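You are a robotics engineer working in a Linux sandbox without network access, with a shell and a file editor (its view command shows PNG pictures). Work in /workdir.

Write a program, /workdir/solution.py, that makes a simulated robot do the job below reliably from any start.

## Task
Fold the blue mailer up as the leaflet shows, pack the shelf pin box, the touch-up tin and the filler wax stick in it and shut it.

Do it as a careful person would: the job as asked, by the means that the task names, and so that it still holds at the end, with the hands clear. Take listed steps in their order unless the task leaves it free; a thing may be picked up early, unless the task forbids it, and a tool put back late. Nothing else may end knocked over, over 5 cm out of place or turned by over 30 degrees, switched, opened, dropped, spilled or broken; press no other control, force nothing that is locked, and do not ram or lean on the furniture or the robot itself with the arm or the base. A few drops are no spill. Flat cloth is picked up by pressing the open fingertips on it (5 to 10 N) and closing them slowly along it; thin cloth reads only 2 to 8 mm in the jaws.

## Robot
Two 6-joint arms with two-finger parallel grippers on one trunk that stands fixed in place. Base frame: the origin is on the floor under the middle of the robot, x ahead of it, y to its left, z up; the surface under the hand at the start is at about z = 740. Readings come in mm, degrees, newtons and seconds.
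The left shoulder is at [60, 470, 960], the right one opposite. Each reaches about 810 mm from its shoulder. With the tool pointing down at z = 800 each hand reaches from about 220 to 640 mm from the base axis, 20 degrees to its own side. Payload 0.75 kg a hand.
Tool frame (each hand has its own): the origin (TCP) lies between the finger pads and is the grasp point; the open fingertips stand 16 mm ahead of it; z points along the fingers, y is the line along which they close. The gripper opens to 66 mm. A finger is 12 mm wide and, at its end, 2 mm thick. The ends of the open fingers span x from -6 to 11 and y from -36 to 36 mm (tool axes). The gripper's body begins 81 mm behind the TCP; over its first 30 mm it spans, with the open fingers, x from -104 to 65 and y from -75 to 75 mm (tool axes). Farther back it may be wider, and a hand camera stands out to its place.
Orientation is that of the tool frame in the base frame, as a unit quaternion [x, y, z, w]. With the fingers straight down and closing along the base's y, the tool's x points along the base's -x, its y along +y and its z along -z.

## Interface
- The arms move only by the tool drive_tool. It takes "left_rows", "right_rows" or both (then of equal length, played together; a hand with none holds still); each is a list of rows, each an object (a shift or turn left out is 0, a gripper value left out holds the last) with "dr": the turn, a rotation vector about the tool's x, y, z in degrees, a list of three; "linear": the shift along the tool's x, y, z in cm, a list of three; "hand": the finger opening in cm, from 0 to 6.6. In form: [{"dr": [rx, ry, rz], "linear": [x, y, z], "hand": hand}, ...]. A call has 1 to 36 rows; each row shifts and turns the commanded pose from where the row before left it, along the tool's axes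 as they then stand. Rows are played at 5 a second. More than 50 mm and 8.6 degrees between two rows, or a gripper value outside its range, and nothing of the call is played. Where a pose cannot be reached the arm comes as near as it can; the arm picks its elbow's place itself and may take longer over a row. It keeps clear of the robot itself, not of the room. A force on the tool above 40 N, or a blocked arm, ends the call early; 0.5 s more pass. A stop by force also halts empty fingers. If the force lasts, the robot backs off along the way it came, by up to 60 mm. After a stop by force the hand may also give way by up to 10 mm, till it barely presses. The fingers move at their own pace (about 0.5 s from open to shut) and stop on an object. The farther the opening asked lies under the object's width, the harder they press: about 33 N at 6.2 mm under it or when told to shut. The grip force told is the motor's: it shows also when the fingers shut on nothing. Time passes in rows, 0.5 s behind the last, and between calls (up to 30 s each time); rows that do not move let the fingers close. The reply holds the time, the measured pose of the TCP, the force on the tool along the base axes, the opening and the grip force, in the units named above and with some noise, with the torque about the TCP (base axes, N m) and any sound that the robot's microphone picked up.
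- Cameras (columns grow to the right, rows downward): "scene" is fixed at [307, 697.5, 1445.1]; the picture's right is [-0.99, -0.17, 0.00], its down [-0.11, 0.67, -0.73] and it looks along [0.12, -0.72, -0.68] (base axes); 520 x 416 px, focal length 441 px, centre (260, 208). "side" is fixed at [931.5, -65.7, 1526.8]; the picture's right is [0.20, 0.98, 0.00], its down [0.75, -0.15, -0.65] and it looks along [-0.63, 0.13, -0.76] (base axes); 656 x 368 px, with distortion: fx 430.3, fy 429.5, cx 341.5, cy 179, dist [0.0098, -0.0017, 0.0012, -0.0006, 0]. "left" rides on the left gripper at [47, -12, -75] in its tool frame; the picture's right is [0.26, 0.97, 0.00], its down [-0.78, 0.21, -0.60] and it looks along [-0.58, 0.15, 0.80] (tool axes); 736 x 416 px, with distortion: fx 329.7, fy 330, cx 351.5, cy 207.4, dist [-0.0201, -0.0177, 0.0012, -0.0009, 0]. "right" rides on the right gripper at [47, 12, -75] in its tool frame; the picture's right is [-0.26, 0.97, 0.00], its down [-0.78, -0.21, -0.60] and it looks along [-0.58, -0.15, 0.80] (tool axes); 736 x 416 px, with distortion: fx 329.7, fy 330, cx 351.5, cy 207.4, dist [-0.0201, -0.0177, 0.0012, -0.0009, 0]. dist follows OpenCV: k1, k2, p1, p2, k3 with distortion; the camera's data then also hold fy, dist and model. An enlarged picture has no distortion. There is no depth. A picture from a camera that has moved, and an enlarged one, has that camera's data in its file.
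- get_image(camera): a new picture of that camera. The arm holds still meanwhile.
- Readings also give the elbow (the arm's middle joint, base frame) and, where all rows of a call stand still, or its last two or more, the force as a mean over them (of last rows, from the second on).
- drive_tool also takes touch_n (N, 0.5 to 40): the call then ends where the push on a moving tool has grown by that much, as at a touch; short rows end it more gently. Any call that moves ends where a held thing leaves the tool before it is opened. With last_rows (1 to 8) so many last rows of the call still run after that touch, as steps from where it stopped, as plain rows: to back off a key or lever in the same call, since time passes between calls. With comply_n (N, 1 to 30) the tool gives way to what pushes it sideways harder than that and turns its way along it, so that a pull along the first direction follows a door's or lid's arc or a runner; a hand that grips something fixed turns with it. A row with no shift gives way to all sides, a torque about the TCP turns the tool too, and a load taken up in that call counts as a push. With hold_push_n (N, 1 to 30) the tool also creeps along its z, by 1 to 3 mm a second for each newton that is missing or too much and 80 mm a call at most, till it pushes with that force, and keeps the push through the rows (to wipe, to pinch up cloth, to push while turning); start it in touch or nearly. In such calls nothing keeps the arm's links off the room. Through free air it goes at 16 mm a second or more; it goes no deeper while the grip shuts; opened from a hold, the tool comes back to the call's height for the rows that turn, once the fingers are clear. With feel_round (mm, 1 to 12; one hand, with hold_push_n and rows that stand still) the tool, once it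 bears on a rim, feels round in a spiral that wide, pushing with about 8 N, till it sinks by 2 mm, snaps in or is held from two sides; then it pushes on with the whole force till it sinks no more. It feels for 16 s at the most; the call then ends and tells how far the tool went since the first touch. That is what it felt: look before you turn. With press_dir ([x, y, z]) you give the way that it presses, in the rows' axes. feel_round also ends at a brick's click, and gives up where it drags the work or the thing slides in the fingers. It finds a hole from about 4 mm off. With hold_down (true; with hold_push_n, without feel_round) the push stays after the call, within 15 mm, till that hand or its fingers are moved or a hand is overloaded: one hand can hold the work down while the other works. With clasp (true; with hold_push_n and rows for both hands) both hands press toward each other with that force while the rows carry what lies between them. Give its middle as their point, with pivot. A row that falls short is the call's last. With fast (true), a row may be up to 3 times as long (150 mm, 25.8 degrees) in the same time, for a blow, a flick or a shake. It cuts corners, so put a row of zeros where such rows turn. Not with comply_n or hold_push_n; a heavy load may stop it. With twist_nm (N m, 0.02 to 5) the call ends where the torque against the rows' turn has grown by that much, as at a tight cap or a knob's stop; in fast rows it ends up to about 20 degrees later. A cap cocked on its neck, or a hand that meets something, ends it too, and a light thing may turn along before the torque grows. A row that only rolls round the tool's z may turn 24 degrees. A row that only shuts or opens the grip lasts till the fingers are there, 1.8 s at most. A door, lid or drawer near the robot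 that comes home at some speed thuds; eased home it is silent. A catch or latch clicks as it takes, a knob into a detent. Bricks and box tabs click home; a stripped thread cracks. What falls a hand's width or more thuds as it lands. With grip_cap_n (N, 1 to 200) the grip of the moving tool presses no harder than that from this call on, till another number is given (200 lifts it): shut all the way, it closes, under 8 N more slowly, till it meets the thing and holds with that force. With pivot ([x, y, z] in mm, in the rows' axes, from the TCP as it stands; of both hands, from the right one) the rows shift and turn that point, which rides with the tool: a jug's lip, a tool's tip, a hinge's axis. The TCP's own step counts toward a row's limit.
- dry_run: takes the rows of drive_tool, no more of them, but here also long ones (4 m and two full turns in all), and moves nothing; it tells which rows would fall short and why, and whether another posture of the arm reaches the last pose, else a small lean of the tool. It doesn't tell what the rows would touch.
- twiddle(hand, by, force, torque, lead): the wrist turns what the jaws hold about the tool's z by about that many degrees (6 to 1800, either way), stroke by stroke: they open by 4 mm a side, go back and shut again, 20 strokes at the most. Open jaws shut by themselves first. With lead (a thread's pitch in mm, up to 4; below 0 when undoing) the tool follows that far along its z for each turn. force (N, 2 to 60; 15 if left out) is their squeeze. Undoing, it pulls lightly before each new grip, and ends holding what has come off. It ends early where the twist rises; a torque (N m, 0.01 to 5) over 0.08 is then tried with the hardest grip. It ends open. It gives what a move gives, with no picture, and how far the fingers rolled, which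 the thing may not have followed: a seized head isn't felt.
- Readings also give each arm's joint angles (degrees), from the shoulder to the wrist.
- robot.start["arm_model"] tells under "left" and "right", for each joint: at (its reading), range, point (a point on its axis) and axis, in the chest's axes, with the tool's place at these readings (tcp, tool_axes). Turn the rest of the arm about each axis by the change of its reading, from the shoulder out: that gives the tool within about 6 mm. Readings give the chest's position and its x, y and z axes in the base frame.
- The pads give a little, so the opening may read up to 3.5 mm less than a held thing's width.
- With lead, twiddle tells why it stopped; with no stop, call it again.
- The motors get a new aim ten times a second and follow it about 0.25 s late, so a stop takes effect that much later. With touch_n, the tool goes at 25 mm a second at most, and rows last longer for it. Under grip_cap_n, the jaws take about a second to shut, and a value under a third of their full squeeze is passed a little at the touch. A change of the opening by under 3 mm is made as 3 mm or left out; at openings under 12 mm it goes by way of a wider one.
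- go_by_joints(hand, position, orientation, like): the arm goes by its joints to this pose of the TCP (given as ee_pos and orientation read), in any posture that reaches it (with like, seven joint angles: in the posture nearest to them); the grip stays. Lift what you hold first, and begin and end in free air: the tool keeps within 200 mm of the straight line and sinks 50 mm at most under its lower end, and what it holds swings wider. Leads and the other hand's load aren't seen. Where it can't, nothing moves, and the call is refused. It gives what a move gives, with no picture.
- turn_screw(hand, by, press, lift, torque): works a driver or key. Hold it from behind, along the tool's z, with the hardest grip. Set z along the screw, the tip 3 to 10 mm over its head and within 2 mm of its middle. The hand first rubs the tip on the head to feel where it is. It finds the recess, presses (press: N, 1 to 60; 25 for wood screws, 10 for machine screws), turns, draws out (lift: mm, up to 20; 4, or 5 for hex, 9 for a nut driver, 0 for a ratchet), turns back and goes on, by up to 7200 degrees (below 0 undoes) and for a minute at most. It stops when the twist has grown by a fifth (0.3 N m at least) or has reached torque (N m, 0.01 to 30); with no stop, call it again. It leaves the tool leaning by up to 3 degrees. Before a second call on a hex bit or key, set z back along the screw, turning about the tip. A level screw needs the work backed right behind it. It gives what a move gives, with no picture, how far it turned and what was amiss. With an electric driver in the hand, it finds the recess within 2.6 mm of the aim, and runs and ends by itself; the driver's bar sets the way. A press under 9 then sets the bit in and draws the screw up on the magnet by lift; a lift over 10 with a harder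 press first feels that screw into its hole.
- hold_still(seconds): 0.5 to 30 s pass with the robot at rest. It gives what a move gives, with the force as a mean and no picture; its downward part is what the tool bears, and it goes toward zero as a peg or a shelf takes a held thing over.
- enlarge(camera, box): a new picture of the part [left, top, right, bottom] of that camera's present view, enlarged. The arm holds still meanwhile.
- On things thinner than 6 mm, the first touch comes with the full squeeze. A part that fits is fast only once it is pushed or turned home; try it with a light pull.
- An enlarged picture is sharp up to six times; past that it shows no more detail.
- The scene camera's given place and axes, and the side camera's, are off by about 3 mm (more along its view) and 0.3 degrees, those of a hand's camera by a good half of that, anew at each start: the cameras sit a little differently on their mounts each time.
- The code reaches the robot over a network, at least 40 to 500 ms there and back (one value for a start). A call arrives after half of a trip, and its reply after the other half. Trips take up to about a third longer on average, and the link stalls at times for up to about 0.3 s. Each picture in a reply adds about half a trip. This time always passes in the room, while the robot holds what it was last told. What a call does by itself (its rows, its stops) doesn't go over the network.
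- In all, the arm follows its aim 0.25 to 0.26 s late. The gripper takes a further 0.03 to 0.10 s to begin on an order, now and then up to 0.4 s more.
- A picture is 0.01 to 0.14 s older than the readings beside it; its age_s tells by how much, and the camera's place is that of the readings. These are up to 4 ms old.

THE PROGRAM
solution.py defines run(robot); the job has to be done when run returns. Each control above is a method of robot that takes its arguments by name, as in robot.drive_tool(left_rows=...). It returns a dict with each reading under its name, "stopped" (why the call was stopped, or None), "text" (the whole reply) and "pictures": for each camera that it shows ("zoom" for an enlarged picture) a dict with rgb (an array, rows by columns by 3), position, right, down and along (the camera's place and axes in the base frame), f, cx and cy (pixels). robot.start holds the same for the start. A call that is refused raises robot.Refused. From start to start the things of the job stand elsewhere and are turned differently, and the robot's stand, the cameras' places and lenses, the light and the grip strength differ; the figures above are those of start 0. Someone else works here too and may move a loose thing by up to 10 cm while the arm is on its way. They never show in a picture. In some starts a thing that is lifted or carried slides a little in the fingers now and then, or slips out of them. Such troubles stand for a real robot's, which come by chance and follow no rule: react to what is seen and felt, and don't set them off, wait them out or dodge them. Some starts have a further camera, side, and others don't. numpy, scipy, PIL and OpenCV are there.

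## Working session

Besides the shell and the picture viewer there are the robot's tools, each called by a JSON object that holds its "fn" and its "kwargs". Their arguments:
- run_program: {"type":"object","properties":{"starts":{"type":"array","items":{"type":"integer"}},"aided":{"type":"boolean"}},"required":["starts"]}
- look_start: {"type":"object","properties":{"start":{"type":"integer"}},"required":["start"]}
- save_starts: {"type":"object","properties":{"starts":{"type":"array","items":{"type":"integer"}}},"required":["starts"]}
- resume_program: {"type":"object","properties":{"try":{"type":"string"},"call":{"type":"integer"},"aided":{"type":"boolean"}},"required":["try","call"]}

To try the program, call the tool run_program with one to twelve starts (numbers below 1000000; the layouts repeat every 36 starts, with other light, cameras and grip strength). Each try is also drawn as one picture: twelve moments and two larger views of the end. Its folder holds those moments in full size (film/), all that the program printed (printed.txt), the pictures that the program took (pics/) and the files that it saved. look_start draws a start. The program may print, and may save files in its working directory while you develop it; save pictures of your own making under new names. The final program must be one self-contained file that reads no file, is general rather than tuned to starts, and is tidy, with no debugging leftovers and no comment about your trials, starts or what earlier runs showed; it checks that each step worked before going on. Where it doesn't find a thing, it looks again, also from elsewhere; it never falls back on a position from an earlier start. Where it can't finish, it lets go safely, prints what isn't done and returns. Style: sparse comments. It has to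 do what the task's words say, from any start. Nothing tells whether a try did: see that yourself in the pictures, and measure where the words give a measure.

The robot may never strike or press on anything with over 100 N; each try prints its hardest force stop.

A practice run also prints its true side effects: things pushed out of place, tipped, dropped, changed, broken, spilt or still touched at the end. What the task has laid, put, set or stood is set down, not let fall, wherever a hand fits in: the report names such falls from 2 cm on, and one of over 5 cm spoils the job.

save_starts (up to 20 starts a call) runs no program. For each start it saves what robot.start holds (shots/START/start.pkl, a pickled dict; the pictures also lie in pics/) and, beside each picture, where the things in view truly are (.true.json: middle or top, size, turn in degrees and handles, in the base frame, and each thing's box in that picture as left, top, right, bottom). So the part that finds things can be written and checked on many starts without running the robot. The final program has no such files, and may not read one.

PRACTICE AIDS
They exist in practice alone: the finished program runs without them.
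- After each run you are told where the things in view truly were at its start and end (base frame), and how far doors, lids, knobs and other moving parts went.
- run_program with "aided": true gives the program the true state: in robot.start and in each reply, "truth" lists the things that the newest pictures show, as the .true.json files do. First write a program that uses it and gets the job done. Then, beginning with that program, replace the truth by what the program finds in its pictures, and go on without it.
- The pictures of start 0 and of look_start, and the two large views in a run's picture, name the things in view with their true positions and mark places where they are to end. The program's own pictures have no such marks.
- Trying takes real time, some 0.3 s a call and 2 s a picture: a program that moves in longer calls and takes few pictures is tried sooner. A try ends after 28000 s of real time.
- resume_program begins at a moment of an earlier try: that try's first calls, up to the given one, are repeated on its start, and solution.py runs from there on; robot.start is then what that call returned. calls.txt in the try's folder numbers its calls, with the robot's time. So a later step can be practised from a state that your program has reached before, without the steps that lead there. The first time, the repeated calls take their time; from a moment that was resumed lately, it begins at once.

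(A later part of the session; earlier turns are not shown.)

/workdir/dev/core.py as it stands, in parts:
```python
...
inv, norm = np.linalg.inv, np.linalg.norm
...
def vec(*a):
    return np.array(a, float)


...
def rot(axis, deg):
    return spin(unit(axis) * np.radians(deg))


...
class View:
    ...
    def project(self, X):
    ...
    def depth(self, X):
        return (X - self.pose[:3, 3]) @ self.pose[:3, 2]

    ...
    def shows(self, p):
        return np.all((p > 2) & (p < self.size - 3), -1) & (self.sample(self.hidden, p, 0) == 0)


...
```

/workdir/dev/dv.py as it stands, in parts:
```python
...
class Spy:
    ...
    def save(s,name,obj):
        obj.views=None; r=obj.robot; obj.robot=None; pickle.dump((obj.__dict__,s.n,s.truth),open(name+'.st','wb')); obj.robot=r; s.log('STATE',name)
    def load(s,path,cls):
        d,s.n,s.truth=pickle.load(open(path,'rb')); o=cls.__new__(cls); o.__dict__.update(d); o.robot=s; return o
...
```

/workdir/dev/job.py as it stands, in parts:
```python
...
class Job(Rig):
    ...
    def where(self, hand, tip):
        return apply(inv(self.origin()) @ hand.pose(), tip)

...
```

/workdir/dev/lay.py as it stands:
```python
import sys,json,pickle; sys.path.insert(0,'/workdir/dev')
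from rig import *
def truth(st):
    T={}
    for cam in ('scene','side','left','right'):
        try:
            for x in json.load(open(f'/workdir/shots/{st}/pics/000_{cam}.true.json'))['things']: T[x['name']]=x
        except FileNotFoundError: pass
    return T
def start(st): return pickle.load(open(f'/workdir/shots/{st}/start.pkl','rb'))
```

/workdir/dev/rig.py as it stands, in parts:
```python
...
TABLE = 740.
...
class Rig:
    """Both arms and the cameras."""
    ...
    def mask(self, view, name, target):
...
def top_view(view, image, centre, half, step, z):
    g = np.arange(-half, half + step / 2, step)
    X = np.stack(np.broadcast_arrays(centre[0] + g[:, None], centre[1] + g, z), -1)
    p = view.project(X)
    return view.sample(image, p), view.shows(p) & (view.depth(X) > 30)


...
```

```bash
cd /workdir; cat dev/off.py; ls runs | tail -60 | tr '\n' ' '; du -sh runs; cat dev/sheet.py
```

```text
import sys; sys.path.insert(0,'/workdir/dev')
import pickle
from job import *
np.set_printoptions(precision=1,suppress=True,linewidth=200)
def offline(path='/workdir/runs/009_start2/drag.st',box=None):
    d,n,t=pickle.load(open(path,'rb')); o=Job.__new__(Job); o.__dict__.update(d)
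    if box is not None: o.box=np.array(box,float)
    return o
def _samples():
    out=[]
    for o,eq in zip(BLANK.outline,BLANK.sides):
        lo,hi=o.min(0),o.max(0); g=np.stack(np.meshgrid(np.arange(lo[0],hi[0],3),np.arange(lo[1],hi[1],3)),-1).reshape(-1,2)
        g=g[(g@eq[:,:2].T+eq[:,2]).max(1)<=0]
        e=np.vstack([np.linspace(o[k-1],o[k],int(norm(o[k]-o[k-1])/2)+2) for k in range(len(o))]); g=np.vstack([g,e])
        out.append(np.vstack([np.c_[g,np.zeros(len(g))],np.c_[g,np.full(len(g),3.)]]))
    return out
SAMP=_samples(); PN=['f+','f-','rail','body','block','cam']
def A(**kw):
    a=FLAT.copy(); sh=[''.join(w[0] for w in n.split()) if ' ' in n else n for n in BLANK.names]
    for k,v in kw.items():
        for i,n in enumerate(sh):
            if n==k or (n[1:]==k and n[0] in 'lr' and n!='lid'): a[i]=v
    return a
def clear(P,gap,angles,lim=6,x=345,other=None):
    """P: tool pose in blank axes"""
    F=BLANK.frames(vec(0,0,0,0),angles); res=[]
    for pn,X in zip(PN,gripper_parts(gap)):
        W=apply(P,X); eq=ConvexHull(W).equations
        if W[:,2].min()<lim: res.append((pn,'table',W[:,2].min()))
        for n,M,S in zip(BLANK.names,F,SAMP):
            d=(apply(M,S)@eq[:,:3].T+eq[:,3]).max(1).min()
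            if d<lim: res.append((pn,n,d))
        D=np.vstack([np.linspace(a,b,8) for a in W for b in W])
        d=np.maximum(D[:,0]+x-172,D[:,2]-93).min()
        if d<lim+6: res.append((pn,'bench',d))
        if other is not None:
            for qn,Y in zip(PN,gripper_parts(other[1])):
                V=apply(other[0],Y); e2=ConvexHull(V).equations; D2=np.vstack([np.linspace(a,b,8) for a in V for b in V])
                d=min((D@e2[:,:3].T+e2[:,3]).max(1).min(),(D2@eq[:,:3].T+eq[:,3]).max(1).min())
                if d<lim+14: res.append((pn,'other '+qn,d))
    return '; '.join(f'{a}/{b} {d:.0f}' for a,b,d in res)
003_start0 004_start22 005_start24 006_start0 007_start6 008_start2 008_start24 008_start6 009_start2 010_start2 011_start2 012_start2 013_start2 014_start2 015_start2 016_start2 017_start2 018_start2 019_start2 020_start2 021_start2 022_start2 023_start2 024_start2 025_start2 026_start2 027_start2 028_start2 029_start2 030_start2 031_start2 032_start2 033_start2 034_start2 035_start2 036_start2 037_start2 038_start2 039_start2 040_start2 041_start2 042_start2 043_start2 044_start2 045_start2 046_start2 047_start2 048_start2 049_start2 050_start2 051_start2 052_start2 053_start2 054_start2 055_start2 1.5G	runs
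import sys,glob,os
from PIL import Image, ImageDraw
run=sorted(glob.glob('/workdir/runs/%s*'%sys.argv[1]))[-1]; pat=sys.argv[2] if len(sys.argv)>2 else 'p*.png'; cols=int(sys.argv[3]) if len(sys.argv)>3 else 3; w=int(sys.argv[4]) if len(sys.argv)>4 else 520
fs=sorted(f for p in pat.split(',') for f in glob.glob(run+'/'+p)); ims=[Image.open(f).convert('RGB') for f in fs]
h=max(int(i.height*w/i.width) for i in ims)
W=Image.new('RGB',(cols*w,h*((len(ims)+cols-1)//cols)))
for k,(f,i) in enumerate(zip(fs,ims)):
    i=i.resize((w,int(i.height*w/i.width)),Image.LANCZOS); ImageDraw.Draw(i).text((3,2),os.path.basename(f)[:-4],fill=(255,255,0)); W.paste(i,((k%cols)*w,(k//cols)*h))
W.save('/tmp/a.png'); print(run,len(ims),W.size)
```

View /workdir/start0/pics/000_side.png

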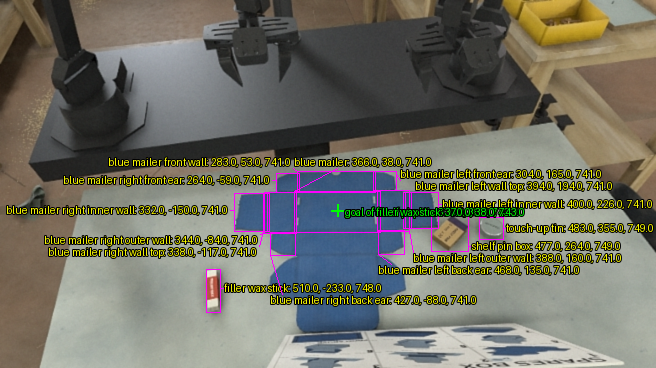

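View /workdir/start0/pics/000_scene.png

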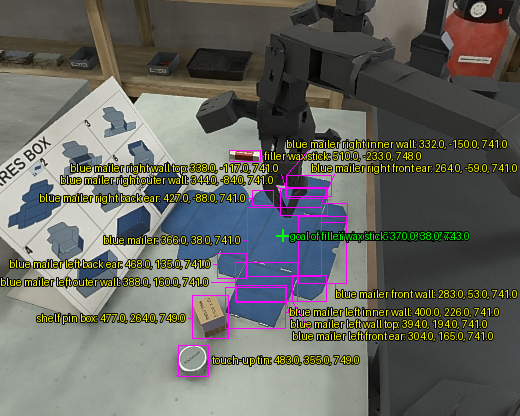

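```bash
cd /workdir/dev; cat > /tmp/crops.py <<'E'
import sys; sys.path.insert(0,'/workdir/dev')
from lay import *
from PIL import Image
names=['shelf pin box','touch-up tin','filler wax stick']
rows=[]
for st in range(36):
    T=truth(st); S=start(st); tiles=[]
    for n in names:
        c=np.array(T[n]['centre'],float); best=None
        for cam,p in S['pictures'].items():
            v=View(p); v.rgb=np.asarray(p['rgb'],np.float32)
            try: tt=json.load(open(f'/workdir/shots/{st}/pics/000_{cam}.true.json'))['things']
            except: continue
            if n not in [t['name'] for t in tt]: continue
            pp=v.project(c)
            if not v.shows(pp[None])[0]: continue
            res=v.f[0]/v.depth(c)
            if best is None or res>best[0]: best=(res,v)
        if best is None: tiles.append(np.zeros((121,121,3))); continue
        v=best[1]
        tiles.append(np.stack([top_view(v,v.rgb[...,k],c[:2],60,1,758)[0] for k in range(3)],-1)[::-1,::-1])
    rows.append(np.hstack(tiles))
W=np.vstack([np.hstack(rows[k:k+4]) for k in range(0,36,4)])
Image.fromarray(W.astype(np.uint8)).save('/tmp/a.png'); print(W.shape)
for st in (0,1,2): print({n:{k:v for k,v in truth(st)[n].items() if k!='box'} for n in names})
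E
python3 /tmp/crops.py
```

```text
(1089, 1452, 3)
{'shelf pin box': {'name': 'shelf pin box', 'centre': [477.0, 264.0, 749.0], 'size': [70.0, 44.0, 18.0], 'yaw': -55.0, 'tilt': 0, 'foot_top_z': [740.0, 758.0]}, 'touch-up tin': {'name': 'touch-up tin', 'centre': [483.0, 355.0, 749.0], 'size': [48.0, 48.0, 18.0], 'yaw': -128.0, 'tilt': 0, 'foot_top_z': [740.0, 758.0]}, 'filler wax stick': {'name': 'filler wax stick', 'centre': [510.0, -233.0, 748.0], 'size': [80.0, 20.0, 17.0], 'yaw': 2.0, 'tilt': 0, 'foot_top_z': [740.0, 757.0]}}
{'shelf pin box': {'name': 'shelf pin box', 'centre': [429.0, 425.0, 749.0], 'size': [70.0, 44.0, 18.0], 'yaw': -76.0, 'tilt': 0, 'foot_top_z': [740.0, 758.0]}, 'touch-up tin': {'name': 'touch-up tin', 'centre': [575.0, 373.0, 749.0], 'size': [48.0, 48.0, 18.0], 'yaw': -102.0, 'tilt': 0, 'foot_top_z': [740.0, 758.0]}, 'filler wax stick': {'name': 'filler wax stick', 'centre': [576.0, -94.0, 748.0], 'size': [80.0, 20.0, 17.0], 'yaw': 9.0, 'tilt': 0, 'foot_top_z': [740.0, 757.0]}}
{'shelf pin box': {'name': 'shelf pin box', 'centre': [428.0, 408.0, 749.0], 'size': [70.0, 44.0, 18.0], 'yaw': -58.0, 'tilt': 0, 'foot_top_z': [740.0, 758.0]}, 'touch-up tin': {'name': 'touch-up tin', 'centre': [602.0, 251.0, 749.0], 'size': [48.0, 48.0, 18.0], 'yaw': -122.0, 'tilt': 0, 'foot_top_z': [740.0, 758.0]}, 'filler wax stick': {'name': 'filler wax stick', 'centre': [445.0, -258.0, 748.0], 'size': [80.0, 20.0, 17.0], 'yaw': -22.0, 'tilt': 0, 'foot_top_z': [740.0, 757.0]}}
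```

View /tmp/a.png

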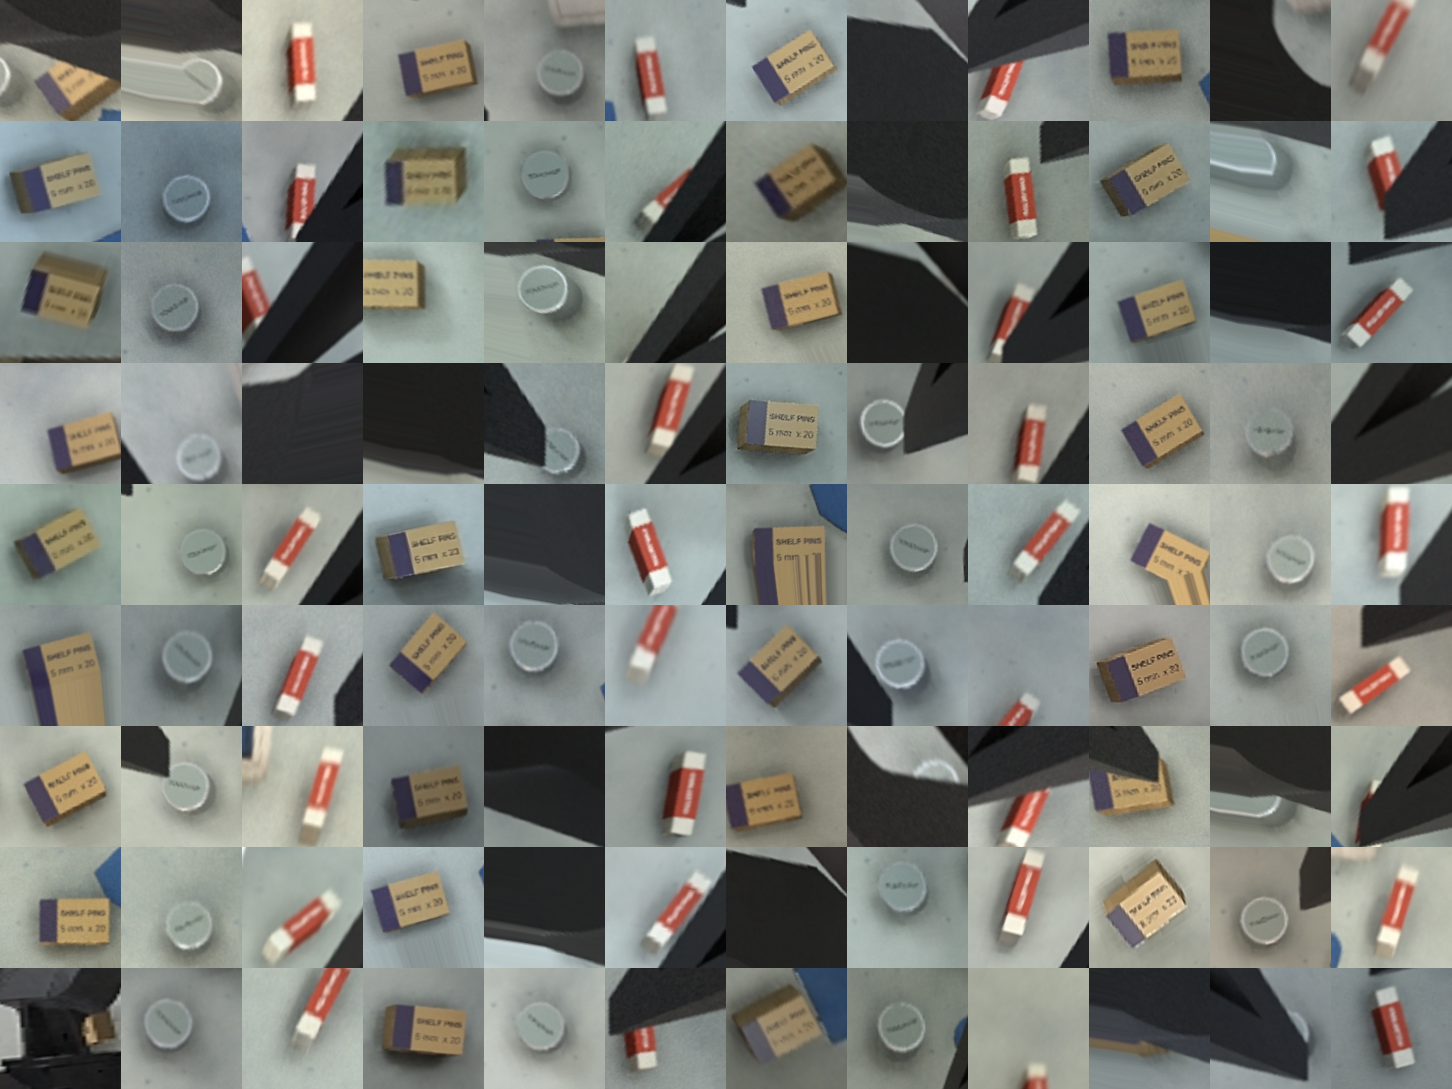

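```bash
cd /workdir/dev
cat > things.py <<'E'
from rig import *


# ---------------------------------------------------------------- the things to pack

class Thing:
    def __init__(self, name, length, width, height, squeeze):
        self.name, self.length, self.width, self.height, self.squeeze = name, length, width, height, squeeze
        self.place = None

    def frame(self):
        return frame(rot([0, 0, 1], self.place[3]), self.place[:3])


def ramp(x, low, high):
    return np.clip((x - low) / (high - low), 0, 1).astype(np.float32)


def patch(length, width, yaw, shift, step):
    """An averaging kernel over a turned rectangle."""
    g = np.arange(-(48 // step), 48 // step + 1) * step
    X = np.stack(np.meshgrid(g, g, indexing='ij'), -1) @ rot([0, 0, 1], yaw)[:2, :2] - (shift, 0)
    return np.prod(ramp((length / 2, width / 2) - abs(X), -step / 2, step / 2), -1)


def mean_under(image, kernel):
    return cv2.filter2D(image, -1, kernel / kernel.sum(), borderType=cv2.BORDER_CONSTANT)


def block_score(inside, length, width, yaw, step):
    core = patch(length, width, yaw, 0, step)
    rims = [patch(length + a, width + b, yaw, 0, step) - core for a, b in ((10, 0), (0, 10))]
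    return mean_under(inside, core) - sum(mean_under(inside, rim) for rim in rims) / 2


def spot(view, thing, centre, half, z=TABLE):
    """The best match for a thing lying at the height z, as (score, place)."""
    step = 1 if half < 100 else 1.5 if thing.length == thing.width else 3
    light = np.log(view.rgb + 10)
    table, seen = zip(*[top_view(view, light[..., k], (450, 0), 450, 10, TABLE) for k in range(3)])
    table = np.stack(table, -1)[20:70][(seen[0] & (top_view(view, view.hue, (450, 0), 450, 10, TABLE)[0] < 0.12))[20:70]]
    if len(table) < 30:
        return 0, None
    red, green, blue = np.moveaxis(light - np.median(table, 0), 2, 0)

    def above(image, height):
        values, seen = top_view(view, image, centre, half, step, z + height)
        return np.where(seen, values, np.nan)

    if thing.length == thing.width:
        level = above(green, thing.height)

        def ring(radius, angle):
            M = np.float32([[1, 0, -radius * np.sin(angle) / step], [0, 1, -radius * np.cos(angle) / step]])
            return cv2.warpAffine(level, M, level.shape, borderValue=np.nan)

        ridges = [ring(22.7, a) - np.maximum(ring(18.5, a), ring(27, a)) for a in np.arange(24) * np.pi / 12]
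        scores = {0: np.mean([np.nan_to_num(np.tanh(np.maximum(r, 0) / 0.08)) for r in ridges], 0)}
    else:
        tint = np.nan_to_num(np.minimum(above(red - green, thing.height), above(red - green, 1)))
        scores, yaws = {}, range(0, 180, 3 if step == 1 else 10)
        if thing.width < 30:
            label = ramp(tint, 0.3, 0.55)
            scores = {yaw: block_score(label, 48, thing.width, yaw, step) for yaw in yaws}
        else:
            card = ramp(tint, 0.05, 0.13) - ramp(tint, 0.55, 0.7)
            band = card * ramp(np.nan_to_num(above(blue - red, thing.height)), 0, 0.15)
            for yaw in yaws:
                ends = [mean_under(band, patch(12, 40, yaw, shift, step)) for shift in (28, -28)]
                scores[yaw] = 0.7 * block_score(card, thing.length, thing.width, yaw, step) + 0.3 * abs(ends[0] - ends[1])
    yaw = max(scores, key=lambda yaw: scores[yaw].max())
    i, j = np.unravel_index(scores[yaw].argmax(), scores[yaw].shape)
    return scores[yaw][i, j], vec(centre[0] - half + i * step, centre[1] - half + j * step, z, yaw)
E
cat > /tmp/t1.py <<'E'
import sys,time; sys.path.insert(0,'/workdir/dev')
from lay import *
from things import *
np.set_printoptions(precision=0,suppress=True)
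TH=[Thing('shelf pin box',70,44,18,10),Thing('touch-up tin',48,48,18,10),Thing('filler wax stick',80,20,17,10)]
class RB: pass
t0=time.time()
for st in range(36):
    T=truth(st); r=RB(); r.start=start(st); rig=Rig(r); out=''
    for th in TH:
        c=np.array(T[th.name]['centre']); out+=' |'
        for n,v in rig.fixed.items():
            rig.mask(v,n,vec(400,50,TABLE))
            s,p=spot(v,th,(450,np.sign(c[1])*280),280)
            d=norm(p[:2]-c[:2]) if p is not None else 999
            dy=(p[3]-T[th.name]['yaw']+90)%180-90 if p is not None and th.length!=th.width else 0
            out+=f' {s:.2f}/'+(f'{d:.0f},{dy:.0f}' if d<15 else 'X' if v.shows(v.project(c)[None])[0] else 'h')
    print(st,out)
print(time.time()-t0)
E
python3 /tmp/t1.py
```

```text
0  | 0.52/4,-5 0.75/4,-5 | 0.83/3,0 0.25/X | 0.12/11,-52 0.47/5,-2
1  | 0.38/7,6 0.53/3,6 | 0.57/8,0 0.30/4,0 | 0.00/h 0.00/h
2  | 0.59/7,-2 0.74/4,-2 | 0.31/h 0.32/X | 0.42/6,2 0.54/2,2
3  | 0.47/X 0.82/0,-5 | 0.23/X 0.28/X | 0.66/2,-1 0.10/1,9
4  | 0.09/h 0.68/3,4 | 0.31/6,0 0.83/2,0 | 0.64/2,4 0.54/5,-6
5  | 0.25/h 0.73/3,-2 | 0.22/X 0.32/X | 0.50/3,-2 0.64/3,-2
6  | 0.65/10,-5 0.77/8,5 | 0.36/6,0 0.28/h | 0.45/13,1 0.50/4,1
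7  | 0.65/1,-1 0.54/3,-1 | 0.78/3,0 0.16/X | 0.33/9,11 0.59/0,1
8  | 0.76/2,-5 0.11/h | 0.34/X 0.16/X | 0.47/6,5 0.53/9,5
9  | 0.52/6,7 0.80/1,-3 | 0.70/9,0 0.28/X | 0.67/6,-4 0.00/h
10  | 0.40/8,-3 0.60/0,-3 | 0.74/9,0 0.19/X | 0.00/h 0.59/2,0
11  | 0.14/4,4 0.47/7,4 | 0.99/6,0 0.25/8,0 | 0.33/13,-9 0.00/h
12  | 0.54/5,2 0.34/2,2 | 0.33/2,0 0.82/3,0 | 0.00/h 0.00/h
13  | 0.31/14,-1 0.80/1,-1 | 0.85/6,0 0.33/X | 0.00/h 0.60/7,-3
14  | 0.41/5,5 0.55/5,5 | 0.99/5,0 0.22/X | 0.62/4,-5 0.63/5,-5
15  | 0.58/X 0.61/3,3 | 0.28/h 0.24/X | 0.43/11,-4 0.56/2,-4
16  | 0.74/14,2 0.74/2,2 | 0.20/X 0.58/2,0 | 0.02/X 0.00/h
17  | 0.71/6,-2 0.70/1,-2 | 0.31/4,0 0.18/X | 0.00/h 0.00/h
18  | 0.77/3,-3 0.53/2,7 | 0.28/X 0.16/X | 0.51/3,-3 0.43/10,-3
19  | 0.61/7,-3 0.58/3,-3 | 0.69/8,0 0.78/4,0 | 0.34/X 0.35/8,2
20  | 0.52/1,4 0.45/2,-6 | 0.39/5,0 0.60/3,0 | 0.64/5,-1 0.58/2,-1
21  | 0.48/6,-2 0.49/2,-2 | 0.16/h 0.31/3,0 | 0.26/11,5 0.58/4,5
22  | 0.80/4,5 0.59/11,-5 | 0.31/X 0.18/9,0 | 0.00/h 0.24/13,-4
23  | 0.71/5,-1 0.54/1,-1 | 0.77/4,0 0.36/X | 0.39/6,-4 0.49/8,-4
24  | 0.39/7,2 0.11/h | 0.63/5,0 0.14/h | 0.00/h 0.50/9,-5
25  | 0.74/8,-2 0.82/3,-2 | 0.61/11,0 0.28/4,0 | 0.44/13,4 0.56/7,4
26  | 0.39/5,-2 0.50/4,-2 | 0.78/8,0 0.32/5,0 | 0.35/13,1 0.27/9,1
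27  | 0.23/h 0.66/8,1 | 0.26/h 0.47/7,0 | 0.65/5,-1 0.39/13,-1
28  | 0.54/4,3 0.76/5,3 | 0.40/8,0 0.28/X | 0.54/6,1 0.33/8,-29
29  | 0.09/h 0.42/1,1 | 0.37/4,0 0.15/8,0 | 0.66/4,-2 0.00/h
30  | 0.44/2,-3 0.50/2,-3 | 0.78/3,0 0.14/X | 0.00/h 0.11/4,-3
31  | 0.52/3,1 0.52/11,1 | 0.72/5,0 0.23/X | 0.60/8,-3 0.53/11,-3
32  | 0.25/h 0.73/3,-6 | 0.32/X 0.30/X | 0.64/3,6 0.57/4,-4
33  | 0.62/9,6 0.22/h | 0.99/4,0 0.16/h | 0.46/14,5 0.61/7,-5
34  | 0.67/1,2 0.43/5,2 | 0.56/2,0 0.61/5,0 | 0.00/h 0.56/X
35  | 0.34/11,-2 0.79/1,-2 | 0.73/1,0 0.25/X | 0.00/h 0.49/7,4
28.37649703025818
```

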